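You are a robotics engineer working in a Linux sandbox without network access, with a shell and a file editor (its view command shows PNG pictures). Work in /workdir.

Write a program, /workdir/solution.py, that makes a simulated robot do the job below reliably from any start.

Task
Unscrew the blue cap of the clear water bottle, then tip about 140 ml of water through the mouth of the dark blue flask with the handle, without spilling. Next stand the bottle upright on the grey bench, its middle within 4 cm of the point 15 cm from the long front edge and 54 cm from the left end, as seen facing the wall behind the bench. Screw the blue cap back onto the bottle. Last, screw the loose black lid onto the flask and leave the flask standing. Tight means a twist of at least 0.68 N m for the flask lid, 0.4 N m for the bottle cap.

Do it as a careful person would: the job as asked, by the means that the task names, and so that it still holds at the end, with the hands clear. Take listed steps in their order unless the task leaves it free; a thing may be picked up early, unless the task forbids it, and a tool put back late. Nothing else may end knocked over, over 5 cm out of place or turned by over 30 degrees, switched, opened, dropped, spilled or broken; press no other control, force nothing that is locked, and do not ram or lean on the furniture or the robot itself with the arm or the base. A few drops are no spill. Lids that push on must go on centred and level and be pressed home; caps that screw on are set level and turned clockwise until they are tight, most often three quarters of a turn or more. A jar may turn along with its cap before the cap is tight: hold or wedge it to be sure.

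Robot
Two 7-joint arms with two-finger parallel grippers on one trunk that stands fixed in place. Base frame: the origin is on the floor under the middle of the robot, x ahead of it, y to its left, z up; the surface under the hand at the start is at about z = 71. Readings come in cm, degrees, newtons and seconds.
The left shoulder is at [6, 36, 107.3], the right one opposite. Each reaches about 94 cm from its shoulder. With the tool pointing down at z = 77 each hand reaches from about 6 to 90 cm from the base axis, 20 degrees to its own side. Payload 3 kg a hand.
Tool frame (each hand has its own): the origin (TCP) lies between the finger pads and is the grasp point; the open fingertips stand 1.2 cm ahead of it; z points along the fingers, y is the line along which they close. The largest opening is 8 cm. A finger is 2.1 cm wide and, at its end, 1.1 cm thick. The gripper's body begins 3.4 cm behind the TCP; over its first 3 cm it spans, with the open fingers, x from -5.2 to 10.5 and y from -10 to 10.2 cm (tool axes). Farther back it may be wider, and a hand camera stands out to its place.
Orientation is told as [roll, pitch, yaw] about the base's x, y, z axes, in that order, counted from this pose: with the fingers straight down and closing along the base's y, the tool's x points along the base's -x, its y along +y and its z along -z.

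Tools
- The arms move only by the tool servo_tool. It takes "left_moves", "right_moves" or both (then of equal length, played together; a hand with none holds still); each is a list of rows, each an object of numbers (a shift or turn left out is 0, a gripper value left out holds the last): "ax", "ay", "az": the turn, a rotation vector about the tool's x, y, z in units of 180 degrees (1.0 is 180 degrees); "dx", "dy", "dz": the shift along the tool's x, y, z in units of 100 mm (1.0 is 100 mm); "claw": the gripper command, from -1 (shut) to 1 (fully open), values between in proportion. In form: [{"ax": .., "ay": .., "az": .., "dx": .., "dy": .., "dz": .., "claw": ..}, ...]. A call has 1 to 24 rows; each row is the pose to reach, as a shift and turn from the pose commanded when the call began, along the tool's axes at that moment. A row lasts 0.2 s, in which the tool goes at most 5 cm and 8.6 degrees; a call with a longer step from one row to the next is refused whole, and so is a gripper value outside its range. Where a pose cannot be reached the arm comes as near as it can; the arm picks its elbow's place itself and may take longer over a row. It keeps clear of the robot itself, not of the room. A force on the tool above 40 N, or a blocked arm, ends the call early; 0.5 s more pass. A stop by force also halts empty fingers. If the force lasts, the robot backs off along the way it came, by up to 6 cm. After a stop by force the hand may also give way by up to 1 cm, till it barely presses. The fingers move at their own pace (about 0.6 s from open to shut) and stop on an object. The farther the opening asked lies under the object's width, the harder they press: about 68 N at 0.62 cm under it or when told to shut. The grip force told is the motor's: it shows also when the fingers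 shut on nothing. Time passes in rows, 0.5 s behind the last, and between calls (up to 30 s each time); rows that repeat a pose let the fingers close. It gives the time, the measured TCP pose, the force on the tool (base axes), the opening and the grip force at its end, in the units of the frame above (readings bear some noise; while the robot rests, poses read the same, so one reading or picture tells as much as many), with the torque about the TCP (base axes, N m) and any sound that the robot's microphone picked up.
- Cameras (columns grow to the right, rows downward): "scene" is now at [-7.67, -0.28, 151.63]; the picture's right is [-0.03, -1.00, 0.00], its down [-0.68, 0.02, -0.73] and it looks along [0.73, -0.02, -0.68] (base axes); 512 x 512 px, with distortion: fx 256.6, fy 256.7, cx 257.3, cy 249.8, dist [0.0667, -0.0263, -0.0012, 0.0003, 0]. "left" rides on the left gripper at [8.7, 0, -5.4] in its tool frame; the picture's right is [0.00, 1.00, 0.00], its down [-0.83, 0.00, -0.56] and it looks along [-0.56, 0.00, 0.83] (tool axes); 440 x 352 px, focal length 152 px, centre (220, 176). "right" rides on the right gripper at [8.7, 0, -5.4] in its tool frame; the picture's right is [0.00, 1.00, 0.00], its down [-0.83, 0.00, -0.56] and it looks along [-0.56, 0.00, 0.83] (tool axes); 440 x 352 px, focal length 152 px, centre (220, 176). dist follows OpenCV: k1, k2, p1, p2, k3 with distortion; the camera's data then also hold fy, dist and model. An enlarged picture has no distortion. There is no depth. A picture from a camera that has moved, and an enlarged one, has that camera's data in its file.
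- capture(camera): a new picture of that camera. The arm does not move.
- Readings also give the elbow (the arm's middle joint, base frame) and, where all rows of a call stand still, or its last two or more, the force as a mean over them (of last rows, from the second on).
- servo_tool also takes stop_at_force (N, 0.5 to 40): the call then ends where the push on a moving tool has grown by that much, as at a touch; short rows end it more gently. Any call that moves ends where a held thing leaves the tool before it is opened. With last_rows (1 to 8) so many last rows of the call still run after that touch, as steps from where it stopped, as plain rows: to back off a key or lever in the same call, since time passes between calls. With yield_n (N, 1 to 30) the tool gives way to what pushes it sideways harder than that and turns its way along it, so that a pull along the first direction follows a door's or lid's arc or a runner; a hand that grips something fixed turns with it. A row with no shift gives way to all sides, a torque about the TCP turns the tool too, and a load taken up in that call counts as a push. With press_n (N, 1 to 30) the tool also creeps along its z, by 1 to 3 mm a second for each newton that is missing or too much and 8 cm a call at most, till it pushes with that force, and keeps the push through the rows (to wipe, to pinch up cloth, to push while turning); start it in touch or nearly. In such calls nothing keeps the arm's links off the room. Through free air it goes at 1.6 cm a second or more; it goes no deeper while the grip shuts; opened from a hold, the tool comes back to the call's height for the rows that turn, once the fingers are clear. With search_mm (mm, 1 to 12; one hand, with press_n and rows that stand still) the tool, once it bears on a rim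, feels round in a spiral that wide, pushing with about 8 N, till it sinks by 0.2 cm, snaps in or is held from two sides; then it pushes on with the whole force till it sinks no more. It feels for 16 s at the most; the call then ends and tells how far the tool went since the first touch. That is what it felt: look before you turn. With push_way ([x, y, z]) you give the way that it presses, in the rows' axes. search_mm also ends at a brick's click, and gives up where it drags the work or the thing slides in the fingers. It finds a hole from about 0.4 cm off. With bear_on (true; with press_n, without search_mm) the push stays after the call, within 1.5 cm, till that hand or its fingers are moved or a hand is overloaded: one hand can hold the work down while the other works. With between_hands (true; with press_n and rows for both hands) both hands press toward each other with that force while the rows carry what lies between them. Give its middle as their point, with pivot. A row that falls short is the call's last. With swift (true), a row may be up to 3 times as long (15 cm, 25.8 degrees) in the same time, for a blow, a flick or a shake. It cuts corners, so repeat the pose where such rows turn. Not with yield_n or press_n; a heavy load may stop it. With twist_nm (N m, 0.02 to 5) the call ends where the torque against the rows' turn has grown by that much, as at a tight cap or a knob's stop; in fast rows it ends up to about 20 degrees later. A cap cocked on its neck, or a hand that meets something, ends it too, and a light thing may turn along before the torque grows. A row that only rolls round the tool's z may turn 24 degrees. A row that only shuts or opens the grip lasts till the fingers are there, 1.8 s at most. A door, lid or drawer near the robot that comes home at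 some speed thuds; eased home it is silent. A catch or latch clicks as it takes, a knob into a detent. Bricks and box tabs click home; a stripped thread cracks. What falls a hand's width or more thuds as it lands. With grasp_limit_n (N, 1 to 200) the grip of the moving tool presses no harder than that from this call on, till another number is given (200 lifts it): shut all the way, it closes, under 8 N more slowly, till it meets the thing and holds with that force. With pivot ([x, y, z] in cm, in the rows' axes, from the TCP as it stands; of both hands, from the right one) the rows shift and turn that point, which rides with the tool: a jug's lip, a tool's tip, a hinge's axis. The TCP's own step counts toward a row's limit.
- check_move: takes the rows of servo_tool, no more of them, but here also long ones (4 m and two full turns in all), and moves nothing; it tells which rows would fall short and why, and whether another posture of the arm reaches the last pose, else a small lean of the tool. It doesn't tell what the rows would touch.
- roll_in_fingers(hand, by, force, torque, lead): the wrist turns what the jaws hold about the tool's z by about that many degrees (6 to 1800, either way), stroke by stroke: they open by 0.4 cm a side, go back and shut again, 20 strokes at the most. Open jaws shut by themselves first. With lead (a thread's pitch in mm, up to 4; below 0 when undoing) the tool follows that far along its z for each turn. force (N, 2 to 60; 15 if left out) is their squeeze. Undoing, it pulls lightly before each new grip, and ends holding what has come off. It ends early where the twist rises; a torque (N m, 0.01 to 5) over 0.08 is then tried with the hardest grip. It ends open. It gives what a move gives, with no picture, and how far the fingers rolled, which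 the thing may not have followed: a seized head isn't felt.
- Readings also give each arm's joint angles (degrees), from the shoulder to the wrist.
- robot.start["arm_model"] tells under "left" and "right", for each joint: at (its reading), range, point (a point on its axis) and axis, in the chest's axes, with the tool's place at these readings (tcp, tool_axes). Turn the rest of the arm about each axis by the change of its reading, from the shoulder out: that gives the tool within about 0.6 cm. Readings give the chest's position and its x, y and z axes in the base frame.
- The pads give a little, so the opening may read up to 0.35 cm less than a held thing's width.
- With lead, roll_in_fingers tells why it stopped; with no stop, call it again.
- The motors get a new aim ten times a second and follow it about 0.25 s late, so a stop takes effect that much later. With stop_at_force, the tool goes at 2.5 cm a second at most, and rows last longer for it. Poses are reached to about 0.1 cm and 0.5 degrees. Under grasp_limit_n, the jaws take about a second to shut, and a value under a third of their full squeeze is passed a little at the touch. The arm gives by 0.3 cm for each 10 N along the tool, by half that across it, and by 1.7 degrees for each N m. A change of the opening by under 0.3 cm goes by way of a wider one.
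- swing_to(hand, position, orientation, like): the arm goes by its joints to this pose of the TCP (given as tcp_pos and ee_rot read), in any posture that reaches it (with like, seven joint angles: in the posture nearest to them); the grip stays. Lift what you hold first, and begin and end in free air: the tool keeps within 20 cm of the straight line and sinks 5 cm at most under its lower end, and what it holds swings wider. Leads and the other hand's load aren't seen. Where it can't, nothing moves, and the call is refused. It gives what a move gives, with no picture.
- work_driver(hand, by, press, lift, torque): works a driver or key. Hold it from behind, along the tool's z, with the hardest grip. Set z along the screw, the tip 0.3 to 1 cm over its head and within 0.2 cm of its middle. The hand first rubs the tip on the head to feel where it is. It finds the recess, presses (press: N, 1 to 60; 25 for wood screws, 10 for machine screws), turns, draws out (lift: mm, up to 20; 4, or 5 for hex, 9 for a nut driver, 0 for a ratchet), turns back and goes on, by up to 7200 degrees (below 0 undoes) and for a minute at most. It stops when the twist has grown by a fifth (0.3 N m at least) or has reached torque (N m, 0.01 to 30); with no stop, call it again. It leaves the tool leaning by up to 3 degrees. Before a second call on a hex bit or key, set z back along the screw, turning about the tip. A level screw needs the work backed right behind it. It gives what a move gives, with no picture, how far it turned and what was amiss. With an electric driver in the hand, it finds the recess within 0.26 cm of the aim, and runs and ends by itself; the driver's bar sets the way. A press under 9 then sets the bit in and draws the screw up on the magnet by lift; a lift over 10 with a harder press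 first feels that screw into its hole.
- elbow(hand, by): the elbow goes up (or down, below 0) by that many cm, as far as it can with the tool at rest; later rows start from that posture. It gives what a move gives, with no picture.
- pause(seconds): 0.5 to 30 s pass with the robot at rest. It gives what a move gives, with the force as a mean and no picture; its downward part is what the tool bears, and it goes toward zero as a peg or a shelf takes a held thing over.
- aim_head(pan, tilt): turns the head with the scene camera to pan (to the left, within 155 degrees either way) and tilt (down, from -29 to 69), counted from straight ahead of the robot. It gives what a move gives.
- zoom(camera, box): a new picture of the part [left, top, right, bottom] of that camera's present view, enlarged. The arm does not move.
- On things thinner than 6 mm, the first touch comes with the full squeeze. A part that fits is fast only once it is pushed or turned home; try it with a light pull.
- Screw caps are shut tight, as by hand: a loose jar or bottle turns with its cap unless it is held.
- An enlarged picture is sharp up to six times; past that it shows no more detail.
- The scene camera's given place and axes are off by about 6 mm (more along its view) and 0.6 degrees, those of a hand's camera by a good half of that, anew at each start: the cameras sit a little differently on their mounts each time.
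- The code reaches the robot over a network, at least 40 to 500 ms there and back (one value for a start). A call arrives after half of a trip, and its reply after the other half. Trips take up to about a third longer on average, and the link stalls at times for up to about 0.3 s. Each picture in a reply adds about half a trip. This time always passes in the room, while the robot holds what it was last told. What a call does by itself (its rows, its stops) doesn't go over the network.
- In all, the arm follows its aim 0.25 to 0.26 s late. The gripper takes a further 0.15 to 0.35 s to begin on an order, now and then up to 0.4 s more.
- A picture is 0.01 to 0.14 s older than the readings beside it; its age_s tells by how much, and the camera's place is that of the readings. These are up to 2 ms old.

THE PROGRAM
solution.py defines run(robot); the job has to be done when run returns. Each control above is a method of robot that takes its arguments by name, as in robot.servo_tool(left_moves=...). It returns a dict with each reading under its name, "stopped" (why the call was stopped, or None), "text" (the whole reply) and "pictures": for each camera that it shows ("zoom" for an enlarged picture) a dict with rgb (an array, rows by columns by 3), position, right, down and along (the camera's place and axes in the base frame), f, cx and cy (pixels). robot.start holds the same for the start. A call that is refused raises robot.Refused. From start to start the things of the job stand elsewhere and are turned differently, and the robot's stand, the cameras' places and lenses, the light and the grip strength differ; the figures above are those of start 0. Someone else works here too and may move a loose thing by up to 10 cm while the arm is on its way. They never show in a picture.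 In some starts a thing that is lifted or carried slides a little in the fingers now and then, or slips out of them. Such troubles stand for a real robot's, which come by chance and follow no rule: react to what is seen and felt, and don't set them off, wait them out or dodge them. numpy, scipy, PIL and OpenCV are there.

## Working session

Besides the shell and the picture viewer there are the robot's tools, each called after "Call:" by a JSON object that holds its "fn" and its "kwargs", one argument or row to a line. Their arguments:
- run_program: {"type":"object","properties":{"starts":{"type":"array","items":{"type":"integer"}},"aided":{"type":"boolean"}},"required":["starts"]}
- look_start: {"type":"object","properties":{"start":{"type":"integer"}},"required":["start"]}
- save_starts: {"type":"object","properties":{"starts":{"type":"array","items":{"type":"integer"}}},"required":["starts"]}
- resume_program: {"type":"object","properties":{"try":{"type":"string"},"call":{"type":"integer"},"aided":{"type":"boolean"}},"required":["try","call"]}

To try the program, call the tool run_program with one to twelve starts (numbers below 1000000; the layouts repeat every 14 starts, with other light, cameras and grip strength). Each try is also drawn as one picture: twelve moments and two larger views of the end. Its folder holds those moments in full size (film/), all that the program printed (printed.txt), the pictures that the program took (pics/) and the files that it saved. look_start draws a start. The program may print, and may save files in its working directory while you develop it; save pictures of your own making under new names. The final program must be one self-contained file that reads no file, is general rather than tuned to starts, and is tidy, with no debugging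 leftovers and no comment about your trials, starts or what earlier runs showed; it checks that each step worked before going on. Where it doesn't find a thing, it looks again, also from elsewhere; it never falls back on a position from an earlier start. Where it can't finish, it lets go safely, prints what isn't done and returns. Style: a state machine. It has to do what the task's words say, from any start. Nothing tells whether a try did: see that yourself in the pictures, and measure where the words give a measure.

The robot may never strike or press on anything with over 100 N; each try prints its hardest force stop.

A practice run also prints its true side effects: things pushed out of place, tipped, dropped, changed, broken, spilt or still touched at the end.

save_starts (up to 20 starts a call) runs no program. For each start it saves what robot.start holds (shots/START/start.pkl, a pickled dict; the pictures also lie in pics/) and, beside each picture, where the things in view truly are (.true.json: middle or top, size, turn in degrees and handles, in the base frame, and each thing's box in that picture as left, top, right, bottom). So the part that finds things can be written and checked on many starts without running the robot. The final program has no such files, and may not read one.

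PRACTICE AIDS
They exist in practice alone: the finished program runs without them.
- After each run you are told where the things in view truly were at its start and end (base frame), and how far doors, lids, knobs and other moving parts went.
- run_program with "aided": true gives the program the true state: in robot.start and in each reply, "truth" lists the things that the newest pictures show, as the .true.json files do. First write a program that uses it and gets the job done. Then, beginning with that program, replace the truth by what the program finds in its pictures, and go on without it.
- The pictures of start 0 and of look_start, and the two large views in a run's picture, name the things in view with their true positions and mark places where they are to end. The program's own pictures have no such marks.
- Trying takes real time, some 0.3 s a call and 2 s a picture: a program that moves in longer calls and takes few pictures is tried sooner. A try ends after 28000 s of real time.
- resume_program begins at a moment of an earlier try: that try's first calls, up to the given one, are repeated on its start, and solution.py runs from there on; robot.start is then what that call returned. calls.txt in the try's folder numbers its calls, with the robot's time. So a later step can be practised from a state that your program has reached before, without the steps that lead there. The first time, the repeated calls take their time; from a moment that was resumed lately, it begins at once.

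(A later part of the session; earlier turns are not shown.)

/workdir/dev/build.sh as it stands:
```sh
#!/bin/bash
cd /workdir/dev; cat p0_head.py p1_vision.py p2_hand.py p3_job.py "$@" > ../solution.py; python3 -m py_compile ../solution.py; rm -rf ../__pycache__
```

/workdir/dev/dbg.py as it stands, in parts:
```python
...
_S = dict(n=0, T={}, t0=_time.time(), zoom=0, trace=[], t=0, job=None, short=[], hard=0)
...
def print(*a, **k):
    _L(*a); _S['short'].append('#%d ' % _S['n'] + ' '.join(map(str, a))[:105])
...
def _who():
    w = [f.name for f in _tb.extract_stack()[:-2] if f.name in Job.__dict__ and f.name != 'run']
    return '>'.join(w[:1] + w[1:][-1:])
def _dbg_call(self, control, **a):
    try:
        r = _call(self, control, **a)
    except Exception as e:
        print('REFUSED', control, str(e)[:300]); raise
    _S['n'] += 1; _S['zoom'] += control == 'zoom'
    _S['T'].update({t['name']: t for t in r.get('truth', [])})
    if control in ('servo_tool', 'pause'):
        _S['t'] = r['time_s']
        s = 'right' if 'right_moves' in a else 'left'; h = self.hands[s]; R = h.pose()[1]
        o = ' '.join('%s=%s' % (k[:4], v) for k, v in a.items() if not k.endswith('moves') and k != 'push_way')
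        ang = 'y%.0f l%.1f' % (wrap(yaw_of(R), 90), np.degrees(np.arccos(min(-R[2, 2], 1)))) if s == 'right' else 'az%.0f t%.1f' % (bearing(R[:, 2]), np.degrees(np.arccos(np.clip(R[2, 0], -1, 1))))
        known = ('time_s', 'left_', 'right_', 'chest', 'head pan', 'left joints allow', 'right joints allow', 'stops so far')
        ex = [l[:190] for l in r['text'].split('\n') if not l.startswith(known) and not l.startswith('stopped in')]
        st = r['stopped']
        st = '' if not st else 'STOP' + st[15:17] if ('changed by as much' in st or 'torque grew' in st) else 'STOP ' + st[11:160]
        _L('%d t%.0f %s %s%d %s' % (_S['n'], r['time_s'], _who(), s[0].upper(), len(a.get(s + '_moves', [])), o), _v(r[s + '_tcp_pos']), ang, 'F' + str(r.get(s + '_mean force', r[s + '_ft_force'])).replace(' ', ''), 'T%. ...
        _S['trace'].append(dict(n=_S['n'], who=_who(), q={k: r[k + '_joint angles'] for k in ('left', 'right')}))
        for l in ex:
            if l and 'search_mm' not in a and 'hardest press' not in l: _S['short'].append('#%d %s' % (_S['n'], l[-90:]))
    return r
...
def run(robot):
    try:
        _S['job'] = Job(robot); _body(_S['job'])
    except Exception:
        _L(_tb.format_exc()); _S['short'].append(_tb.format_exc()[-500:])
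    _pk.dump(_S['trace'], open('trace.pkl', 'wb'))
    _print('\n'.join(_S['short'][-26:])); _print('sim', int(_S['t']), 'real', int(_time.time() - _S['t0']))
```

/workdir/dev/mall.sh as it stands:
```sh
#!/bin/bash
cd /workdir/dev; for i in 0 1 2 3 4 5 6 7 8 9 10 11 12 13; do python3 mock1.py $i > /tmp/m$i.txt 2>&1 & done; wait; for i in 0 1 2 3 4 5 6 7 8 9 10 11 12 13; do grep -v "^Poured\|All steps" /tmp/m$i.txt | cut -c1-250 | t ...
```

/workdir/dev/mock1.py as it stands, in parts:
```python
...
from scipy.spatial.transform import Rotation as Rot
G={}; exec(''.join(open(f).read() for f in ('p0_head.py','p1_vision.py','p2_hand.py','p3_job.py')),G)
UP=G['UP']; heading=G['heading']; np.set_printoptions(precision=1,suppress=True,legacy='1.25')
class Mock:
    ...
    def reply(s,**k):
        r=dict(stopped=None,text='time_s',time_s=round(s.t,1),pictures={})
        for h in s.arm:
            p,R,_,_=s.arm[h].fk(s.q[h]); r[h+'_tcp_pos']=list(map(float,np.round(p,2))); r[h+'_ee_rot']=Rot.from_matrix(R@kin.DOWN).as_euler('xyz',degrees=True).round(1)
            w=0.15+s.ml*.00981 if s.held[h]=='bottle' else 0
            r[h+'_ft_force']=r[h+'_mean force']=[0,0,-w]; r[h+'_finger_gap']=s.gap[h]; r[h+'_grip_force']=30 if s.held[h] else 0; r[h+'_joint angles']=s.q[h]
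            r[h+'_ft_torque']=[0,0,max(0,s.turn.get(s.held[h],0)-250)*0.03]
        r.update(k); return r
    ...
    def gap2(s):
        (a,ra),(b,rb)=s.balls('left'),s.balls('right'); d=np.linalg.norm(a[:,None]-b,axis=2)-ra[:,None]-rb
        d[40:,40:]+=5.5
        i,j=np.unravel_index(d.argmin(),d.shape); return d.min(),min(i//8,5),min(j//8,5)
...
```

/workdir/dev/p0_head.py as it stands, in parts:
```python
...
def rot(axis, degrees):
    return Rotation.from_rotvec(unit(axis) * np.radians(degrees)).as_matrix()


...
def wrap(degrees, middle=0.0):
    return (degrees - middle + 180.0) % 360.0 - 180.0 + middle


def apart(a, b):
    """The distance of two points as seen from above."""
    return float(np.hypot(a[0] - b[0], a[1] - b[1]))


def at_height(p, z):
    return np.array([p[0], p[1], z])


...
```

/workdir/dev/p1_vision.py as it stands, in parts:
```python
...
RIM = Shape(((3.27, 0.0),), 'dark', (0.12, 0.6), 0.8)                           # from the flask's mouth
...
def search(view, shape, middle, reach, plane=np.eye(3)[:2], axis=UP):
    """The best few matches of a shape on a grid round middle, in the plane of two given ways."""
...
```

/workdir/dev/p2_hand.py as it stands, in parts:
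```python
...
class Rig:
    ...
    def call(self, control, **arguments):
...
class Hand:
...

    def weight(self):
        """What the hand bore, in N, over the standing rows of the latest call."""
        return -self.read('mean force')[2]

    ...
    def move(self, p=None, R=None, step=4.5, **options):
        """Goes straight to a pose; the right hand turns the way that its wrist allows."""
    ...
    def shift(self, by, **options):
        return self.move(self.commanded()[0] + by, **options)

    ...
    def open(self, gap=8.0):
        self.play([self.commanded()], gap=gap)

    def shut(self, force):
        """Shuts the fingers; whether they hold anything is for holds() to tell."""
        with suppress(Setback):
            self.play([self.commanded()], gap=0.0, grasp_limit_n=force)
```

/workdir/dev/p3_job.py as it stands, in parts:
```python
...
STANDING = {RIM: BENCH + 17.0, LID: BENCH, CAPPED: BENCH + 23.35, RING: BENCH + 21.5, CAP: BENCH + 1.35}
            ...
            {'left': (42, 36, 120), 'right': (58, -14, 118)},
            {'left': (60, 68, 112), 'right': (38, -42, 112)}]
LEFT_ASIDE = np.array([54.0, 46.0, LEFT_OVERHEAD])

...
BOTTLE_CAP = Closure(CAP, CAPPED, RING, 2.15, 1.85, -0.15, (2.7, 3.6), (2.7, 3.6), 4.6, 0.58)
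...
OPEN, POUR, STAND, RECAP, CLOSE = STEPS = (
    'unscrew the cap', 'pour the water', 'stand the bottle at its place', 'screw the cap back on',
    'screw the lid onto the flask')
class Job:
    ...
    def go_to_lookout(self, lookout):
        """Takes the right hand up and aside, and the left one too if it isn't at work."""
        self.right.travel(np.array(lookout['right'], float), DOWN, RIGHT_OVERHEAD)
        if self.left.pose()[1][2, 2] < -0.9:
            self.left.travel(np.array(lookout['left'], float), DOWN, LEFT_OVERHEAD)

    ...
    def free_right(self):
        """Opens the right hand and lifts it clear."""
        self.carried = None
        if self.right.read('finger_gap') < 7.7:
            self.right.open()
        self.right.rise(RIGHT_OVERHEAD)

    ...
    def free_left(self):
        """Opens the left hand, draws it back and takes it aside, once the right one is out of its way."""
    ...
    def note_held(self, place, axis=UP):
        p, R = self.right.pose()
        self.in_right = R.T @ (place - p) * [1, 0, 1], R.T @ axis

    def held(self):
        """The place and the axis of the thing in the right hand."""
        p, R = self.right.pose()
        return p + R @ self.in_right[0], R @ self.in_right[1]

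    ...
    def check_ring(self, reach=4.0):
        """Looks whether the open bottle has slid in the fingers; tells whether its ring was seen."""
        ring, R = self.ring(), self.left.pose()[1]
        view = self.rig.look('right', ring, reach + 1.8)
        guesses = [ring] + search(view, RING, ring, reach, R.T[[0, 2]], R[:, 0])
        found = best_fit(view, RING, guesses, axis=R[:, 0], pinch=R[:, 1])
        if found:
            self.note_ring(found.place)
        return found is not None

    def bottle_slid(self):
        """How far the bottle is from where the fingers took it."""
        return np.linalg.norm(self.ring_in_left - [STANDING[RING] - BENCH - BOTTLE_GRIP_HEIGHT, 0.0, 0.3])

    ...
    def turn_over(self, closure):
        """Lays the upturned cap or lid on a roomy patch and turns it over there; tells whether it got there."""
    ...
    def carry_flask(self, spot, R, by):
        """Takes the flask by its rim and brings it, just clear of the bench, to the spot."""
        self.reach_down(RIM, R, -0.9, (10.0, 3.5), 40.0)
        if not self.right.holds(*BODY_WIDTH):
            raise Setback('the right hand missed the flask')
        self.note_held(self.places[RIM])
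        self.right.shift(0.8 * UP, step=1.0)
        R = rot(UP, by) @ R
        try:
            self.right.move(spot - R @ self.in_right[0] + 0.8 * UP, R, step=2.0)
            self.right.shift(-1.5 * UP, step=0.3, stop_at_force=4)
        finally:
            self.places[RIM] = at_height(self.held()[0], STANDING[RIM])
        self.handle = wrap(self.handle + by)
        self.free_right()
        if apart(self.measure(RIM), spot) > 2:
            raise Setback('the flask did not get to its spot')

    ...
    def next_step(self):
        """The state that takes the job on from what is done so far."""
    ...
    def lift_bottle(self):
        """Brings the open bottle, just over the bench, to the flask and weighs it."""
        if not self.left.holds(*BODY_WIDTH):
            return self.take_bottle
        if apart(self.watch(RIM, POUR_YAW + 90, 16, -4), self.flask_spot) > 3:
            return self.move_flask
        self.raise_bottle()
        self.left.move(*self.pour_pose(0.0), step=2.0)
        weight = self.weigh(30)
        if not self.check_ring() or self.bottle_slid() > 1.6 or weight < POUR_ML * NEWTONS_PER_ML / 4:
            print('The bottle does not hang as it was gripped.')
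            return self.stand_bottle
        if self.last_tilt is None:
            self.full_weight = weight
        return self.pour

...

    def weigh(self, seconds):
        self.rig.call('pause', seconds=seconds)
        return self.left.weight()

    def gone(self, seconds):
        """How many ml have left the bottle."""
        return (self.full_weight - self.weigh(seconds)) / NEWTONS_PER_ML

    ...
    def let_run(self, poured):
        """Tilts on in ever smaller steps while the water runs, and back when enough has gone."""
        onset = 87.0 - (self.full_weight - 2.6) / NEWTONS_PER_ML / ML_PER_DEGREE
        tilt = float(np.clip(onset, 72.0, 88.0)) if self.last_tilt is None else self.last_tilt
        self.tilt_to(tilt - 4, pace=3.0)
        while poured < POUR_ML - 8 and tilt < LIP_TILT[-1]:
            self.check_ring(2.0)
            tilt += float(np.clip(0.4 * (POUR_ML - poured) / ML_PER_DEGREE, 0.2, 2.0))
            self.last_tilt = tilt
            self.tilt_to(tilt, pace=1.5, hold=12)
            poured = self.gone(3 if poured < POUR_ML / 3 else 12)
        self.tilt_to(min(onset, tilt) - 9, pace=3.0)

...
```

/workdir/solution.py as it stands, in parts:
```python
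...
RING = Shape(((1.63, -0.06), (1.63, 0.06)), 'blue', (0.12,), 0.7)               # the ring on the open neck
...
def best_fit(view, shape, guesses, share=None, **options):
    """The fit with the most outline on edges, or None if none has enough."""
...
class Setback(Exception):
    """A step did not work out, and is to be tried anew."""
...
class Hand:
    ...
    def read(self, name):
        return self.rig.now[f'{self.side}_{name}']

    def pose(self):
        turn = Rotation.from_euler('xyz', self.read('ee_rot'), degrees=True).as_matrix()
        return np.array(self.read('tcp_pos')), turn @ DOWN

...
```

```bash
cd /workdir; cat > /tmp/rg.py <<'E'
import re,glob,numpy as np
S=[];none=0;sl=[];fl=[]
for f in sorted(glob.glob('/workdir/runs/02[0-6]_*/log.txt')):
    st='';tilt=0
    for l in open(f):
        m=re.match(r'\d+ t\d+ (\S+) .*',l)
        if m:
            st=m[1]; t=re.search(r' t([\d.]+) F',l); tilt=float(t[1]) if t else tilt
        elif 'see open bottle' in l and st.startswith('pour'):
            if 'NONE' in l: none+=1; print(f,l.strip(),tilt); continue
            S.append((tilt,float(re.search(r' s([\d.]+)',l)[1]))); sl.append(eval(l.split('inleft')[1]))
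        elif 'see flask' in l and st.startswith('pour'):
            fl.append(0 if 'NONE' in l else float(re.search(r' s([\d.]+)',l)[1]))
S=np.array(S); sl=np.array(sl); print(len(S),none)
for a,b in ((50,60),(60,75),(75,86),(86,120)):
    k=(S[:,0]>a)&(S[:,0]<=b); print(a,b,k.sum(),np.percentile(S[k,1],[0,2,10,50]), sl[k].min(0),sl[k].max(0))
print(np.percentile(fl,[0,2,10,50]),len(fl))
E
python3 /tmp/rg.py; sed -n '/pour>/p' runs/026_start509/log.txt | cut -c1-140
```

```text
/workdir/runs/022_start402/log.txt 106 z36 see open bottle NONE 92.5
295 1
50 60 42 [1. 1. 1. 1.] [ 1.071e+01 -1.600e-01  1.000e-02] [11.63  0.25  0.49]
60 75 42 [0.96   0.9764 1.     1.    ] [10.61 -0.07  0.04] [11.56  0.3   0.71]
75 86 42 [0.81   0.8264 0.871  0.95  ] [10.62 -0.08  0.05] [11.6   0.36  0.71]
86 120 169 [0.7  0.7  0.72 0.75] [10.64 -0.12  0.03] [11.65  0.38  0.75]
[0.94 0.95 0.97 1.  ] 84
93 t185 pour>tilt_to L13  [81.87,8.07,88.39] az-55 t55.0 F[0.2,0.4,-2.7] T0.02 g6.12/26 
96 t187 pour>tilt_to L5  [79.52,6.51,89.18] az-55 t69.7 F[0.9,1.0,-2.4] T0.01 g6.12/26 
99 t190 pour>tilt_to L7  [79.33,6.39,90.40] az-55 t83.2 F[0.5,0.6,-3.3] T0.01 g6.12/25 
101 t195 pour>tilt_to L18  [79.28,6.38,91.13] az-55 t88.9 F[-0.26,-0.07,-2.47] T0.00 g6.12/26 
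102 t198 pour>weigh L0 seco=3 [79.28,6.38,91.13] az-55 t88.9 F[-0.12,-0.02,-2.35] T-0.04 g6.12/25 
104 t203 pour>tilt_to L16  [79.37,6.36,91.48] az-55 t91.2 F[-0.06,-0.11,-1.89] T0.02 g6.11/25 
105 t206 pour>weigh L0 seco=3 [79.37,6.36,91.49] az-55 t91.2 F[-0.1,0.03,-1.9] T-0.02 g6.11/25 
107 t211 pour>tilt_to L15  [79.18,6.34,91.70] az-55 t92.3 F[0.04,0.02,-1.59] T0.00 g6.11/25 
108 t223 pour>weigh L0 seco=12 [79.18,6.34,91.70] az-55 t92.3 F[-0.07,-0.04,-1.4] T-0.01 g6.08/24 
110 t228 pour>tilt_to L15  [79.18,6.36,91.77] az-55 t92.7 F[-0.03,-0.13,-1.46] T0.01 g6.08/25 
111 t240 pour>weigh L0 seco=12 [79.18,6.36,91.77] az-55 t92.7 F[-0.01,-0.04,-1.27] T-0.04 g6.08/25 
112 t242 pour>tilt_to L7  [79.53,6.54,89.79] az-55 t78.0 F[0.4,-0.5,-1.4] T0.01 g6.08/24 
113 t263 pour>weigh L0 seco=20 [79.54,6.57,89.74] az-55 t77.9 F[-0.02,0.01,-1.3] T-0.02 g6.09/26 
```

```bash
cd /workdir/dev; python3 - <<'E'
s=open('p3_job.py').read()
def rep(a,b):
    global s
    assert s.count(a)==1,a
    s=s.replace(a,b)
rep("""            {'left': (60, 68, 112), 'right': (38, -42, 112)}]
""","""            {'left': (60, 68, 112), 'right': (38, -42, 112)},
            {'left': (46, 60, 118), 'right': (54, 2, 118)}]
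""")
rep("found = best_fit(view, RING, guesses, axis=R[:, 0], pinch=R[:, 1])","found = best_fit(view, RING, guesses, share=0.6, axis=R[:, 0], pinch=R[:, 1])")
rep("""            self.check_ring(2.0)
""","""            if not (self.check_ring(2.0) or self.check_ring()) or self.bottle_slid() > 2.5:
                raise Setback('the bottle has slid in the fingers')
""")
open('p3_job.py','w').write(s)
E
./mall.sh | cut -c1-120; cat > u2.py <<'E'
import mock1 as m
import numpy as np
for i in (0,4,5):
    M=m.Mock(i); M.state='x'; job=m.G['Job'](M)
    for lo in m.G['LOOKOUTS']+m.G['LOOKOUTS'][:1]:
        job.go_to_lookout(lo); print(i,job.right.pose()[0],job.left.pose()[0],round(M.gap2()[0],1))
E
python3 u2.py; ./build.sh; cp ../solution.py final_v6.txt
```

```text
== start 0 ()    laid cap [  9.  -14.    1.3] yaw 80 lean 20     end 542 set_lid:7(45) screw_lid:3(45) 
== start 1 ()    laid cap [  9.  -16.    1.3] yaw -263 lean 0     end 520 unscrew_cap:6(25) set_lid:7(45) screw_lid:3(45
== start 2 ()    laid cap [  9.  -14.    1.3] yaw -246 lean 0     end 523 unscrew_cap:6(25) set_lid:7(45) screw_lid:3(45
== start 3 ()    laid cap [  9.  -14.    1.3] yaw -246 lean 0     end 521 unscrew_cap:7(25) set_lid:7(45) screw_lid:3(45
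== start 4 ()    laid cap [  9.  -12.    1.3] yaw -238 lean 0    MOCK ('short', 'left', 'inspect') [ 39.1  13.5 103.9] 0
== start 5 ()    laid cap [ -3.  -32.    1.3] yaw 40 lean 20     end 575 screw_cap:7(25) set_lid:7(45) screw_lid:3(45) 
== start 6 ()    laid cap [  9.  -14.    1.3] yaw -246 lean 0     end 525 unscrew_cap:7(25) set_lid:7(45) screw_lid:3(45
== start 7 ()    laid cap [ -3.  -32.    1.3] yaw 42 lean 32     end 567 unscrew_cap:7(25) screw_cap:7(25) set_lid:7(45)
== start 8 ()    laid cap [  9.  -12.    1.3] yaw -242 lean 0     end 541 unscrew_cap:5(25) set_lid:7(45) screw_lid:3(45
== start 9 ()    laid cap [  7.  -14.    1.3] yaw -241 lean 0     end 526 unscrew_cap:4(25) set_lid:7(45) screw_lid:3(45
== start 10 ()    laid cap [  9.  -10.    1.3] yaw 90 lean 20     end 542 unscrew_cap:7(25) set_lid:8(45) screw_lid:3(45
== start 11 ()    laid cap [  9.  -14.    1.3] yaw -246 lean 0     end 524 unscrew_cap:5(25) set_lid:7(45) screw_lid:3(4
== start 12 ()    laid cap [  9.  -16.    1.3] yaw 83 lean 0     end 526 unscrew_cap:6(25) set_lid:7(45) screw_lid:3(45)
== start 13 ()    laid cap [  9.  -16.    1.3] yaw -269 lean 0     end 522 unscrew_cap:5(25) set_lid:8(45) screw_lid:3(4
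0 [ 48. -32. 114.] [ 52.  54. 116.] 58.6
0 [ 58. -14. 118.] [ 42.  36. 120.] 37.3
0 [ 38. -42. 112.] [ 60.  68. 112.] 59.0
0 [ 54.   2. 118.] [ 46.  60. 118.] 40.9
0 [ 48. -32. 114.] [ 52.  54. 116.] 57.6
4 [ 48. -32. 114.] [ 52.  54. 116.] 59.0
4 [ 58. -14. 118.] [ 42.  36. 120.] 37.2
4 [ 38. -42. 112.] [ 60.  68. 112.] 59.0
4 [ 54.   2. 118.] [ 46.  60. 118.] 41.0
4 [ 48. -32. 114.] [ 52.  54. 116.] 59.0
5 [ 48. -32. 114.] [ 52.  54. 116.] 59.0
5 [ 58. -14. 118.] [ 42.  36. 120.] 37.3
5 [ 38. -42. 112.] [ 60.  68. 112.] 59.0
5 [ 54.   2. 118.] [ 46.  60. 118.] 41.0
5 [ 48. -32. 114.] [ 52.  54. 116.] 59.0
```

```bash
cd /workdir; for f in $(grep -l "turn_cap_over" runs/*/log.txt); do echo $f $(grep -c turn_cap_over $f) $(grep -m1 turn_cap_over $f | cut -c1-30) $(grep "STAGED\|left the hand" $f | cut -c1-110| tr '\n' '|') $(tail -1 $f | cut -c1-40); done
```

```text
runs/019_start0/log.txt 112 79 t130 turn_cap_over>put_down upturned False 0
runs/019_start2/log.txt 112 67 t116 turn_cap_over>put_down upturned False 0
runs/019_start5/log.txt 45 79 t126 turn_cap_over>put_down
runs/020_start16/log.txt 28 223 t467 turn_cap_over>put_dow STAGED park_cap at [55.00,10.96,99.48] gap 0.01 -> [55.5, 10.1, 71.7] 0|The cap has left the hand.|STAGED set_cap at [56.70,19.75,96.86] gap 0.01 -> [59.5, 13.0, 71.7] 180|The cap has left the hand.| All steps are done.
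runs/022_start404/log.txt 28 111 t213 turn_cap_over>put_dow The cap has left the hand.| All steps are done.
```

```bash
cd /workdir; dev/build.sh dbg.py
```

```text
(no output)
```

Call:
{"fn": "run_program", "kwargs": {
  "starts": [403,404,502]
}}

```text
start 403: the program ran to its end; ended at 501 s after 248 calls; force stops 0; side effects: none; picture: runs/027_start403/film.png
truly, at the start (base frame, cm): water bottle middle [48.6, 18.7, 82.5], turned 47.0 degrees; flask middle [47.1, -5.5, 79.5], turned -127.0 degrees; bench front top [55.0, 4.0, 71.0], turned -90.0 degrees; bottle cap middle [48.6, 18.7, 93.6], turned 47.0 degrees
truly, at the end (base frame, cm): water bottle middle [57.5, 19.8, 82.5], turned 35.0 degrees; flask middle [49.0, -3.4, 79.5], turned -96.0 degrees; bench front top [55.0, 4.0, 71.0], turned -90.0 degrees; bottle cap middle [57.5, 19.8, 93.7], turned 142.0 degrees; flask lid middle [49.1, -1.4, 89.9], turned -61.0 degrees
truly, parts that move: right front corner flap turns from 0 (shut) to 90 (open) degrees: 0 at the start, 0 to 0 on the way, 0 at the end; front wall turns from 0 (shut) to 90 (open) degrees: 0 at the start, 0 to 0 on the way, 0 at the end; front wall turns from 0 (shut) to 90 (open) degrees: 0 at the start, 0 to 0 on the way, 0 at the end; front wall turns from 0 (shut) to 90 (open) degrees: 0 at the start, 0 to 0 on the way, 0 at the end; left front corner flap tab turns from 0 (shut) to 60 (open) degrees: -0 at the start, -0 to -0 on the way, -0 at the end; left front corner flap turns from 0 (shut) to 90 (open) degrees: 3.6 at the start, 3.6 to 3.6 on the way, 3.6 at the end; left front corner flap turns from 0 (shut) to 90 (open) degrees: 3.6 at the start, 3.6 to 3.6 on the way, 3.6 at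 the end; left front corner flap turns from 0 (shut) to 90 (open) degrees: 1.1 at the start, 1.1 to 1.1 on the way, 1.1 at the end
#80 The bottle does not hang as it was gripped.
#117 Poured about 131 ml.
#173 screwed cap True T ['0.65 '] off [0.08,0.06,0.03]
#236 screwed lid True T ['0.97 '] off [0.04,-0.06,-0.03]
#248 All steps are done.
sim 501 real 1044

start 404: the program ran to its end; ended at 496 s after 229 calls; force stops 0; side effects: none; picture: runs/027_start404/film.png
truly, at the start (base frame, cm): water bottle middle [54.4, 20.8, 82.5], turned -161.0 degrees; flask middle [61.2, 0.5, 79.5], turned 99.0 degrees; bench front top [55.0, 4.0, 71.0], turned -90.0 degrees; bottle cap middle [54.4, 20.8, 93.6], turned -161.0 degrees
truly, at the end (base frame, cm): water bottle middle [56.4, 19.8, 82.5], turned -161.0 degrees; flask middle [49.7, -2.3, 79.5], turned -35.0 degrees; bench front top [55.0, 4.0, 71.0], turned -90.0 degrees; bottle cap middle [56.4, 19.8, 93.7], turned -67.0 degrees; flask lid middle [48.0, -1.1, 89.9], turned -61.0 degrees
truly, parts that move: right front corner flap tab turns from 0 (shut) to 60 (open) degrees: 0.1 at the start, 0.1 to 0.1 on the way, 0.1 at the end; right front corner flap turns from 0 (shut) to 90 (open) degrees: 0 at the start, 0 to 0 on the way, 0 at the end; right front corner flap turns from 0 (shut) to 90 (open) degrees: 0 at the start, 0 to 0 on the way, 0 at the end; front wall turns from 0 (shut) to 90 (open) degrees: 0 at the start, 0 to 0 on the way, 0 at the end; front wall turns from 0 (shut) to 90 (open) degrees: 0 at the start, 0 to 0 on the way, 0 at the end; left front corner flap turns from 0 (shut) to 90 (open) degrees: 3.6 at the start, 3.6 to 3.6 on the way, 3.6 at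 the end; right side wall front tab turns from 0 (shut) to 60 (open) degrees: 0.1 at the start, 0.1 to 0.1 on the way, 0.1 at the end; left front corner flap tab turns from 0 (shut) to 60 (open) degrees: -0 at the start, -0 to -0 on the way, -0 at the end
#101 Poured about 141 ml.
#154 screwed cap True T ['0.59 '] off [0.11,0.06,0.05]
#217 screwed lid True T ['0.99 '] off [0.12,-0.07,-0.03]
#229 All steps are done.
sim 496 real 1068

start 502: the program ran to its end; ended at 456 s after 236 calls; force stops 0; side effects: none; picture: runs/027_start502/film.png
truly, at the start (base frame, cm): water bottle middle [54.4, 20.8, 82.5], turned -161.0 degrees; flask middle [61.2, 0.5, 79.5], turned 99.0 degrees; bench front top [55.0, 4.0, 71.0], turned -90.0 degrees; bottle cap middle [54.4, 20.8, 93.6], turned -161.0 degrees; flask lid middle [54.0, -17.9, 72.8], turned -90.0 degrees
truly, at the end (base frame, cm): water bottle middle [57.3, 20.1, 82.5], turned -164.0 degrees; flask middle [50.0, -2.2, 79.5], turned -41.0 degrees; bench front top [55.0, 4.0, 71.0], turned -90.0 degrees; bottle cap middle [57.3, 20.1, 93.7], turned -73.0 degrees; flask lid middle [48.5, -0.8, 89.9], turned -60.0 degrees
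truly, parts that move: right front corner flap tab turns from 0 (shut) to 60 (open) degrees: 0.1 at the start, 0.1 to 0.1 on the way, 0.1 at the end; right front corner flap turns from 0 (shut) to 90 (open) degrees: 0 at the start, 0 to 0 on the way, 0 at the end; right front corner flap turns from 0 (shut) to 90 (open) degrees: 0 at the start, 0 to 0 on the way, 0 at the end; front wall turns from 0 (shut) to 90 (open) degrees: 0 at the start, 0 to 0 on the way, 0 at the end; front wall turns from 0 (shut) to 90 (open) degrees: 0 at the start, 0 to 0 on the way, 0 at the end; right side wall front tab turns from 0 (shut) to 60 (open) degrees: 0.1 at the start, 0.1 to 0.1 on the way, 0.1 at the end; left front corner flap tab turns from 0 (shut) to 60 (open) degrees: -0 at the start, -0 to -0 on the way, -0 at the end; left front corner flap turns from 0 (shut) to 90 (open) degrees: 3.6 at the start, 3.6 to 3.6 on the way, 3.6 at the end
#107 Poured about 141 ml.
#161 screwed cap True T ['0.61 '] off [0.08,-0.01,-0.03]
#224 screwed lid True T ['0.99 '] off [0.07,0.03,-0.08]
#236 All steps are done.
sim 456 real 1067
```

```bash
cd /workdir; awk '$1>=76 && $1<=83' runs/027_start403/log.txt | cut -c1-150; cat > dev/x9.py <<'E'


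# ======== staged upturned cap (development only)
def _body(job):
    park = job.park_cap
    def park_cap():
        if not _S.get('flipped'):
            _S['flipped'] = True; job.poured = 140; job.done.add(POUR)
            print('flip', job.turn_over(BOTTLE_CAP))
            return job.next_step()
        return park()
    job.park_cap = park_cap
    over = job.turn_cap_over
    def turn_cap_over():
        print('turning the cap over'); return over()
    job.turn_cap_over = turn_cap_over
    def hold_flask():
        job.free_right(); job.free_left(); return None
    job.hold_flask = hold_flask
    job.run()
E
dev/build.sh dbg.py x9.py
```

```text
   76 z26 see flask [49.16,-1.57,88.01] s1.00 a0.0 
77 t121 lift_bottle>raise_bottle L3  [48.51,18.76,83.93] az-70 t0.4 F[0.0,0.1,-2.4] T0.00 g6.14/26 
78 t124 lift_bottle L11  [62.43,7.94,84.09] az-55 t0.2 F[-0.5,0.5,-2.4] T0.02 g6.10/28 
79 t154 lift_bottle>weigh L0 seco=30 [62.42,7.96,84.05] az-55 t0.2 F[0.01,0.03,-2.6] T0.02 g6.02/28 
   80 z27 see open bottle [62.52,7.84,92.49] s1.00 a0.2  inleft [8.44,-0.02,0.19]
81 t156 stand_bottle>raise_bottle L3  [62.27,7.96,87.19] az-55 t0.2 F[0.6,-0.5,-2.8] T0.00 g6.02/28 
82 t159 stand_bottle>carry_bottle L9  [57.42,19.94,87.10] az-70 t0.2 F[-0.3,-0.4,-2.6] T-0.05 g6.08/28 
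83 t160 stand_bottle L4 stop=4 [57.45,19.84,85.64] az-70 t0.2 F[-0.2,-0.7,-2.8] T0.01 g6.07/28 
```

Call:
{"fn": "run_program", "kwargs": {
  "starts": [0,2,4,5],
  "aided": true
}}

```text
start 0: the program ran to its end; ended at 357 s after 200 calls; force stops 0; side effects: none; picture: runs/028_start0/film.png
truly, at the start (base frame, cm): water bottle middle [65.5, 16.9, 82.5], turned 157.0 degrees; flask middle [52.1, 3.5, 79.5], turned 13.0 degrees; bench front top [60.0, -1.0, 71.0], turned -90.0 degrees; bottle cap middle [65.5, 16.9, 93.6], turned 157.0 degrees; flask lid middle [59.0, -22.9, 72.8], turned -90.0 degrees
truly, at the end (base frame, cm): water bottle middle [61.7, 14.8, 82.5], turned 155.0 degrees; flask middle [54.8, -7.1, 79.5], turned -34.0 degrees; bench front top [60.0, -1.0, 71.0], turned -90.0 degrees; bottle cap middle [61.7, 14.8, 93.7], turned -133.0 degrees; flask lid middle [59.0, -22.9, 72.8], turned -90.0 degrees
truly, parts that move: front wall turns from 0 (shut) to 90 (open) degrees: 0 at the start, 0 to 0 on the way, 0 at the end; left front corner flap turns from 0 (shut) to 90 (open) degrees: 3.6 at the start, 3.6 to 3.6 on the way, 3.6 at the end; right front corner flap turns from 0 (shut) to 90 (open) degrees: 0 at the start, 0 to 0 on the way, 0 at the end; left front corner flap turns from 0 (shut) to 90 (open) degrees: 3.6 at the start, 3.6 to 3.6 on the way, 3.6 at the end; left front corner flap turns from 0 (shut) to 90 (open) degrees: 1.1 at the start, 1.1 to 1.1 on the way, 1.1 at the end; left side wall turns from 0 (shut) to 90 (open) degrees: 2.2 at the start, 2.2 to 2.2 on the way, 2.2 at the end; front wall turns from 0 (shut) to 90 (open) degrees: 0 at the start, 0 to 0 on the way, 0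 at the end; left front corner flap turns from 0 (shut) to 90 (open) degrees: 178.2 at the start, 178.2 to 178.2 on the way, 178.2 at the end
#101 flip True
#123 turning the cap over
#194 screwed cap True T ['0.59 '] off [0.07,0.00,-0.02]
#200 Not done: screw the lid onto the flask.
sim 357 real 737

start 2: the program ran to its end; ended at 358 s after 194 calls; force stops 0; side effects: none; picture: runs/028_start2/film.png
truly, at the start (base frame, cm): water bottle middle [51.4, 18.8, 82.5], turned 151.0 degrees; flask middle [49.7, 0.2, 79.5], turned 164.0 degrees; bench front top [55.0, 4.0, 71.0], turned -90.0 degrees; bottle cap middle [51.4, 18.8, 93.6], turned 151.0 degrees
truly, at the end (base frame, cm): water bottle middle [57.3, 19.9, 82.5], turned 155.0 degrees; flask middle [48.6, -2.9, 79.5], turned -96.0 degrees; bench front top [55.0, 4.0, 71.0], turned -90.0 degrees; bottle cap middle [57.3, 19.9, 93.7], turned -66.0 degrees; flask lid middle [54.0, -17.9, 72.8], turned -90.0 degrees
truly, parts that move: right front corner flap turns from 0 (shut) to 90 (open) degrees: 0 at the start, 0 to 0 on the way, 0 at the end; front wall turns from 0 (shut) to 90 (open) degrees: 0 at the start, 0 to 0 on the way, 0 at the end; left front corner flap turns from 0 (shut) to 90 (open) degrees: 3.6 at the start, 3.6 to 3.6 on the way, 3.6 at the end; right front corner flap tab turns from 0 (shut) to 60 (open) degrees: 0.1 at the start, 0.1 to 0.1 on the way, 0.1 at the end; right front corner flap turns from 0 (shut) to 90 (open) degrees: 0 at the start, 0 to 0 on the way, 0 at the end; right front corner flap turns from 0 (shut) to 90 (open) degrees: 0 at the start, 0 to 0 on the way, 0 at the end; front wall turns from 0 (shut) to 90 (open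) degrees: 0 at the start, 0 to 0 on the way, 0 at the end; front wall turns from 0 (shut) to 90 (open) degrees: 0 at the start, 0 to 0 on the way, 0 at the end
#95 flip True
#118 turning the cap over
#188 screwed cap True T ['0.58 '] off [0.10,0.07,-0.02]
#194 Not done: screw the lid onto the flask.
sim 358 real 722

start 4: the program ran to its end; ended at 393 s after 203 calls; force stops 0; side effects: none; picture: runs/028_start4/film.png
truly, at the start (base frame, cm): water bottle middle [49.1, 24.4, 82.5], turned -83.0 degrees; flask middle [49.8, 5.6, 79.5], turned 140.0 degrees; bench front top [50.0, 9.0, 71.0], turned -90.0 degrees; bottle cap middle [49.1, 24.4, 93.6], turned -83.0 degrees; flask lid middle [49.0, -12.9, 72.8], turned -90.0 degrees
truly, at the end (base frame, cm): water bottle middle [52.2, 25.8, 82.5], turned -85.0 degrees; flask middle [43.5, 2.6, 79.5], turned -93.0 degrees; bench front top [50.0, 9.0, 71.0], turned -90.0 degrees; bottle cap middle [52.2, 25.8, 93.7], turned -24.0 degrees
truly, parts that move: right front corner flap turns from 0 (shut) to 90 (open) degrees: 0 at the start, 0 to 0 on the way, 0 at the end; front wall turns from 0 (shut) to 90 (open) degrees: 0 at the start, 0 to 0 on the way, 0 at the end; front wall turns from 0 (shut) to 90 (open) degrees: 0 at the start, 0 to 0 on the way, 0 at the end; right front corner flap turns from 0 (shut) to 90 (open) degrees: 0 at the start, 0 to 0 on the way, 0 at the end; right front corner flap turns from 0 (shut) to 90 (open) degrees: 0 at the start, 0 to 0 on the way, 0 at the end; left front corner flap tab turns from 0 (shut) to 60 (open) degrees: -0 at the start, -0 to -0 on the way, -0 at the end; front wall turns from 0 (shut) to 90 (open) degrees: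 0 at the start, 0 to 0 on the way, 0 at the end; left front corner flap turns from 0 (shut) to 90 (open) degrees: 3.6 at the start, 3.6 to 3.6 on the way, 3.6 at the end
#98 flip True
#121 turning the cap over
#197 screwed cap True T ['0.64 '] off [0.10,0.04,0.02]
#203 Not done: screw the lid onto the flask.
sim 393 real 789

start 5: the program ran to its end; ended at 428 s after 232 calls; force stops 0; side effects: none; picture: runs/028_start5/film.png
truly, at the start (base frame, cm): water bottle middle [66.4, 20.5, 82.5], turned -18.0 degrees; flask middle [77.6, 0.7, 79.5], turned -105.0 degrees; bench front top [75.0, 4.0, 71.0], turned -90.0 degrees; bottle cap middle [66.4, 20.5, 93.6], turned -18.0 degrees
truly, at the end (base frame, cm): water bottle middle [76.0, 18.9, 82.5], turned -25.0 degrees; flask middle [68.9, -3.2, 79.5], turned -95.0 degrees; bench front top [75.0, 4.0, 71.0], turned -90.0 degrees; bottle cap middle [76.0, 18.9, 93.7], turned 131.0 degrees
truly, parts that move: right front corner flap turns from 0 (shut) to 90 (open) degrees: 0 at the start, 0 to 0 on the way, 0 at the end; right front corner flap turns from 0 (shut) to 90 (open) degrees: 0 at the start, 0 to 0 on the way, 0 at the end; front wall turns from 0 (shut) to 90 (open) degrees: 0 at the start, 0 to 0 on the way, 0 at the end; right front corner flap tab turns from 0 (shut) to 60 (open) degrees: 0.1 at the start, 0.1 to 0.1 on the way, 0.1 at the end; front wall turns from 0 (shut) to 90 (open) degrees: 0 at the start, 0 to 0 on the way, 0 at the end; front wall turns from 0 (shut) to 90 (open) degrees: 0 at the start, 0 to 0 on the way, 0 at the end; left front corner flap tab turns from 0 (shut) to 60 (open) degrees: -0 at the start, -0 to -0 on the way,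 0 at the end; left front corner flap turns from 0 (shut) to 90 (open) degrees: 3.6 at the start, 3.6 to 3.6 on the way, 3.6 at the end
#41 Trying "move_flask" anew: the flask did not get to its spot.
#122 flip True
#144 turning the cap over
#226 screwed cap True T ['0.63 '] off [-0.11,-0.20,0.01]
#232 Not done: screw the lid onto the flask.
sim 427 real 853
```

```bash
cd /workdir; awk '$1>=31 && $1<=58' runs/028_start5/log.txt | cut -c1-160
```

```text
   31 z15 see flask [78.08,2.62,88.08] s1.00 a0.0 yaw -105.0 tilt 0 ERR [-0.07,-0.11,0.08]
32 t44 move_flask>reach_down R4 stop=8 [78.25,2.71,87.06] y48 l14.9 F[0.1,0.2,0.7] T-0.01 g7.99/0 
33 t45 move_flask>reach_down R1 gras=40.0 [78.24,2.71,87.03] y48 l14.9 F[0.03,0.05,0.13] T0.00 g6.51/40 
34 t46 move_flask>carry_flask R3  [78.17,2.58,88.06] y48 l15.0 F[0.5,-0.2,-1.0] T0.00 g6.51/40 
35 t48 move_flask>carry_flask R7  [69.19,-1.02,88.05] y55 l14.9 F[1.2,-0.5,0.2] T-0.01 g6.51/40 
36 t50 move_flask>carry_flask R8 stop=4 [69.14,-0.98,88.06] y55 l14.7 F[0.1,-0.2,-2.6] T0.00 g6.51/40 STOP3 
37 t51 move_flask>free_right R1  [69.15,-0.91,88.06] y55 l14.7 F[-0.08,-0.04,-0.36] T0.00 g7.99/0 
38 t52 move_flask>free_right R5  [69.24,-0.79,99.51] y55 l14.7 F[0.7,-1.3,-0.2] T0.02 g7.99/0 
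   39 z16 see flask NONE yaw -102.0 tilt 0 true [72.24,1.95,88.00]
   40 z17 see flask [72.42,1.92,88.04] s0.91 a0.0 yaw -102.0 tilt 0 ERR [0.19,-0.03,0.04]
   41 z18 see flask [72.31,1.83,88.12] s1.00 a0.0 yaw -102.0 tilt 0 ERR [0.07,-0.12,0.12]
42 t58 move_flask>hover R12  [73.32,0.12,104.12] y120 l0.4 F[0.2,0.7,0.6] T0.00 g7.99/0 
   43 z19 see flask [72.32,1.82,88.13] s1.00 a0.0 yaw -102.0 tilt 0 ERR [0.08,-0.13,0.13]
   45 z21 see bottle [66.46,20.97,94.39] s1.00 a0.0 yaw -18.0 tilt 0 ERR [0.06,0.47,0.09]
   46 z22 see lid [74.62,-17.67,70.95] s0.94 a0.0 yaw -90.0 tilt 0 ERR [0.62,0.23,-0.05]
47 t63 move_flask>hover R11  [72.39,1.79,99.47] y50 l0.1 F[-0.3,-0.2,-0.7] T-0.01 g7.99/0 
48 t64 move_flask>hover R3  [72.32,1.82,97.25] y50 l0.1 F[0.9,0.1,0.2] T-0.01 g7.99/0 
   49 z23 see flask [72.27,1.85,88.10] s1.00 a0.0 yaw -102.0 tilt 0 ERR [0.03,-0.10,0.10]
50 t68 move_flask>reach_down R6 stop=8 [72.21,1.87,90.63] y50 l0.1 F[0.0,0.3,-0.3] T0.01 g7.99/0 
   51 z24 see flask [72.26,1.89,88.06] s1.00 a0.0 yaw -102.0 tilt 0 ERR [0.02,-0.07,0.06]
52 t70 move_flask>reach_down R4 stop=8 [72.16,1.87,87.15] y50 l0.2 F[-0.7,0.7,0.4] T0.02 g7.99/0 
53 t72 move_flask>reach_down R1 gras=40.0 [72.25,1.88,87.15] y50 l0.3 F[0.07,0.02,0.1] T-0.01 g6.57/41 
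54 t73 move_flask>carry_flask R3  [72.21,1.87,87.91] y50 l0.2 F[0.0,0.0,-2.1] T0.02 g6.57/40 
55 t75 move_flask>carry_flask R5  [69.04,-1.11,87.98] y57 l0.0 F[0.7,0.1,-2.9] T0.03 g6.57/41 
56 t77 move_flask>carry_flask R8 stop=4 [69.07,-1.13,87.17] y57 l0.1 F[-0.1,1.0,-2.4] T-0.03 g6.57/41 STOP7 
57 t78 move_flask>free_right R1  [69.08,-1.12,87.18] y57 l0.0 F[-0.24,0.12,-0.87] T-0.01 g8.00/0 
58 t80 move_flask>free_right R5  [69.05,-0.92,99.54] y57 l0.0 F[-0.4,-0.1,1.0] T0.03 g8.00/0 
```

```bash
cd /workdir/dev; grep -h "carry_flask R" ../runs/02[267]_*/log.txt | grep -v "stop=" | sed 's/.*F\[[^,]*,[^,]*,\([^]]*\)\].*/\1/' | sort -n | tr '\n' ' '; echo; python3 - <<'E'
def edit(f,pairs):
    s=open(f).read()
    for a,b in pairs:
        assert s.count(a)==1,a
        s=s.replace(a,b)
    open(f,'w').write(s)
edit('p2_hand.py',[('''    def weight(self):
        """What the hand bore, in N, over the standing rows of the latest call."""
        return''','''    def weigh(self, seconds):
        """What the hand bears, in N, as a mean over this time."""
        self.rig.call('pause', seconds=seconds)
        return''')])
edit('p3_job.py',[('''    def weigh(self, seconds):
        self.rig.call('pause', seconds=seconds)
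        return self.left.weight()

''',''),
('weight = self.weigh(30)','weight = self.left.weigh(30)'),
('(self.full_weight - self.weigh(seconds))','(self.full_weight - self.left.weigh(seconds))'),
('''        """Takes the flask by its rim and brings it, just clear of the bench, to the spot."""
''','''        """Takes the flask by its rim and brings it to the spot; one that drags on the bench would tip over."""
'''),
('''        self.note_held(self.places[RIM])
        self.right.shift(0.8 * UP, step=1.0)
        R = rot(UP, by) @ R
        try:
            self.right.move(spot - R @ self.in_right[0] + 0.8 * UP, R, step=2.0)
            self.right.shift(-1.5 * UP, step=0.3, stop_at_force=4)
        finally:
            self.places[RIM] = at_height(self.held()[0], STANDING[RIM])
        self.handle = wrap(self.handle + by)
        self.free_right()
''','''        mouth, handle = self.places[RIM], self.handle
        self.note_held(mouth)
        for share in np.linspace(0, 1, int(apart(mouth, spot) / 2.5) + 2):
            self.places[RIM], self.handle = mouth + share * (spot - mouth), wrap(handle + share * by)
            axes = rot(UP, share * by) @ R
            self.right.move(self.places[RIM] - axes @ self.in_right[0] + 0.8 * UP, axes, step=2.0)
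            if self.right.weigh(1.5) < 1.2:
                raise Setback('the flask no longer hangs in the fingers')
        self.right.shift(-1.5 * UP, step=0.3, stop_at_force=4)
        self.free_right()
''')])
edit('mock1.py',[("w=0.15+s.ml*.00981 if s.held[h]=='bottle' else 0","w=0.15+s.ml*.00981 if s.held[h]=='bottle' else 2.4 if s.held[h]=='flask' else 0")])
edit('dbg.py',[("s = 'right' if 'right_moves' in a else 'left'; h","s = 'right' if 'right_moves' in a or 'carry_flask' in _who() else 'left'; h")])
E
./mall.sh | cut -c1-120; grep -n "weight()\|self.weigh" p*.py
```

```text
-3.4 -3.2 -3.1 -3.0 -3.0 -3.0 -2.9 -2.9 -2.8 -2.8 -2.7 -2.7 -2.7 -2.6 -2.6 -2.6 -2.5 -2.5 -2.5 -2.5 -2.4 -2.4 -2.4 -2.4 -2.4 -2.4 -2.4 -2.4 -2.3 -2.3 -2.3 -2.3 -2.3 -2.3 -2.3 -2.2 -2.2 -2.2 -2.2 -2.2 -2.1 -2.1 -2.1 -2.0 -2.0 -2.0 -1.9 -1.9 -1.9 -1.9 -1.9 -1.8 -1.8 -1.8 -1.7 -1.7 -0.3 2.2 
== start 0 ()    laid cap [  9.  -14.    1.3] yaw 80 lean 20     end 554 set_lid:7(45) screw_lid:3(45) 
== start 1 ()    laid cap [  9.  -16.    1.3] yaw -263 lean 0     end 537 unscrew_cap:6(25) set_lid:7(45) screw_lid:3(45
== start 2 ()    laid cap [  9.  -14.    1.3] yaw -246 lean 0     end 531 unscrew_cap:6(25) set_lid:7(45) screw_lid:3(45
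== start 3 ()    laid cap [  9.  -14.    1.3] yaw -246 lean 0     end 531 unscrew_cap:7(25) set_lid:7(45) screw_lid:3(45
== start 4 ()    laid cap [  9.  -12.    1.3] yaw -238 lean 0    MOCK ('short', 'left', 'inspect') [ 39.1  13.5 103.9] 0
== start 5 ()    laid cap [ -3.  -32.    1.3] yaw 40 lean 20     end 591 screw_cap:7(25) set_lid:7(45) screw_lid:3(45) 
== start 6 ()    laid cap [  9.  -14.    1.3] yaw -246 lean 0     end 545 unscrew_cap:7(25) set_lid:7(45) screw_lid:3(45
== start 7 ()    laid cap [ -3.  -32.    1.3] yaw 42 lean 32     end 586 unscrew_cap:7(25) screw_cap:6(25) set_lid:7(45)
== start 8 ()    laid cap [  9.  -12.    1.3] yaw -242 lean 0     end 555 unscrew_cap:5(25) set_lid:7(45) screw_lid:3(45
== start 9 ()    laid cap [  7.  -14.    1.3] yaw -241 lean 0     end 545 unscrew_cap:4(25) set_lid:7(45) screw_lid:3(45
== start 10 ()    laid cap [  9.  -10.    1.3] yaw 90 lean 20     end 566 unscrew_cap:7(25) set_lid:8(45) screw_lid:3(45
== start 11 ()    laid cap [  9.  -14.    1.3] yaw -246 lean 0     end 528 unscrew_cap:5(25) set_lid:7(45) screw_lid:3(4
== start 12 ()    laid cap [  9.  -16.    1.3] yaw 83 lean 0     end 543 unscrew_cap:6(25) set_lid:7(45) screw_lid:3(45)
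== start 13 ()    laid cap [  9.  -16.    1.3] yaw -269 lean 0     end 531 unscrew_cap:5(25) set_lid:8(45) screw_lid:3(4
```

```bash
cd /workdir; for f in $(grep -l "carry_flask R.*\(,-0.3\]\|,2.2\]\)" runs/02[267]_*/log.txt); do echo $f; n=$(grep -m1 "carry_flask R" $f | cut -d' ' -f1); awk -v n=$n '$1>=n-2 && $1<=n+6' $f | cut -c1-130; done
```

```text
runs/026_start509/log.txt
32 t45 move_flask>reach_down R4 stop=8 [77.92,2.76,87.17] y48 l15.2 F[-0.9,-0.5,0.4] T-0.01 g8.00/0 
33 t47 move_flask>reach_down R1 gras=40.0 [77.93,2.75,87.17] y48 l15.2 F[0.17,-0.23,-0.05] T-0.02 g6.52/42 
34 t48 move_flask>carry_flask R3  [77.99,2.63,87.92] y48 l15.2 F[0.0,0.4,-2.3] T-0.03 g6.52/42 
35 t50 move_flask>carry_flask R8  [68.35,-1.28,88.04] y55 l14.7 F[0.1,-1.1,-0.3] T0.00 g6.52/42 
36 t52 move_flask>carry_flask R8 stop=4 [68.40,-1.21,87.20] y55 l14.7 F[0.0,0.7,-3.4] T0.03 g6.53/43 STOP7 
37 t54 move_flask>free_right R1  [68.34,-1.31,87.20] y55 l14.7 F[-0.1,0.12,-0.77] T-0.01 g8.00/0 
38 t55 move_flask>free_right R5  [68.40,-1.36,99.35] y55 l14.7 F[-0.2,-0.4,0.5] T0.04 g8.00/0 
   39 z16 see flask [68.41,-1.44,88.05] s1.00 a0.0 
40 t58 take_bottle>hover R11  [65.97,10.68,106.28] y110 l0.5 F[-0.4,0.1,0.3] T0.03 g8.00/0 
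runs/026_start511/log.txt
32 t46 move_flask>reach_down R4 stop=8 [72.38,5.13,86.91] y-28 l0.2 F[1.0,0.0,0.0] T-0.03 g7.99/0 
33 t47 move_flask>reach_down R1 gras=40.0 [72.38,5.13,86.90] y-28 l0.2 F[0.0,0.16,0.04] T-0.03 g6.62/38 
34 t49 move_flask>carry_flask R3  [72.46,5.09,87.76] y-28 l0.1 F[-0.3,-0.8,-1.8] T-0.03 g6.62/38 
35 t51 move_flask>carry_flask R6  [67.36,-0.66,87.90] y-39 l0.2 F[0.2,1.1,2.2] T0.00 g6.72/34 
36 t52 move_flask>carry_flask R8 stop=4 [67.41,-0.66,87.90] y-39 l0.3 F[0.5,0.0,0.8] T0.01 g6.71/34 STOP4 
37 t53 move_flask>free_right R1  [67.31,-0.66,87.90] y-39 l0.3 F[0.41,0.34,0.22] T0.00 g8.01/0 
38 t55 move_flask>free_right R5  [67.29,-0.71,99.57] y-39 l0.2 F[0.0,-0.3,0.4] T0.01 g8.01/0 
   39 z16 see flask [68.48,0.80,87.93] s1.00 a0.0 
40 t60 take_bottle>hover R21  [67.69,8.45,106.28] y110 l0.1 F[0.2,0.8,-0.5] T-0.05 g8.01/0 
```

```bash
cd /workdir; cat > dev/x10.py <<'E'


# ======== staged silent slide of the flask (development only)
def _body(job):
    weigh = job.right.weigh; W = []
    def w(seconds):
        r = weigh(seconds); W.append(round(r, 1))
        if len(W) == 2:
            job.right.open(7.4); job.right.shut(40.0); W.append('slid')
        return r
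    job.right.weigh = w
    def take_bottle():
        print(W, job.places[RIM], job.handle); return None
    job.take_bottle = take_bottle
    job.run()
E
dev/build.sh dbg.py x10.py
```

```text
(no output)
```

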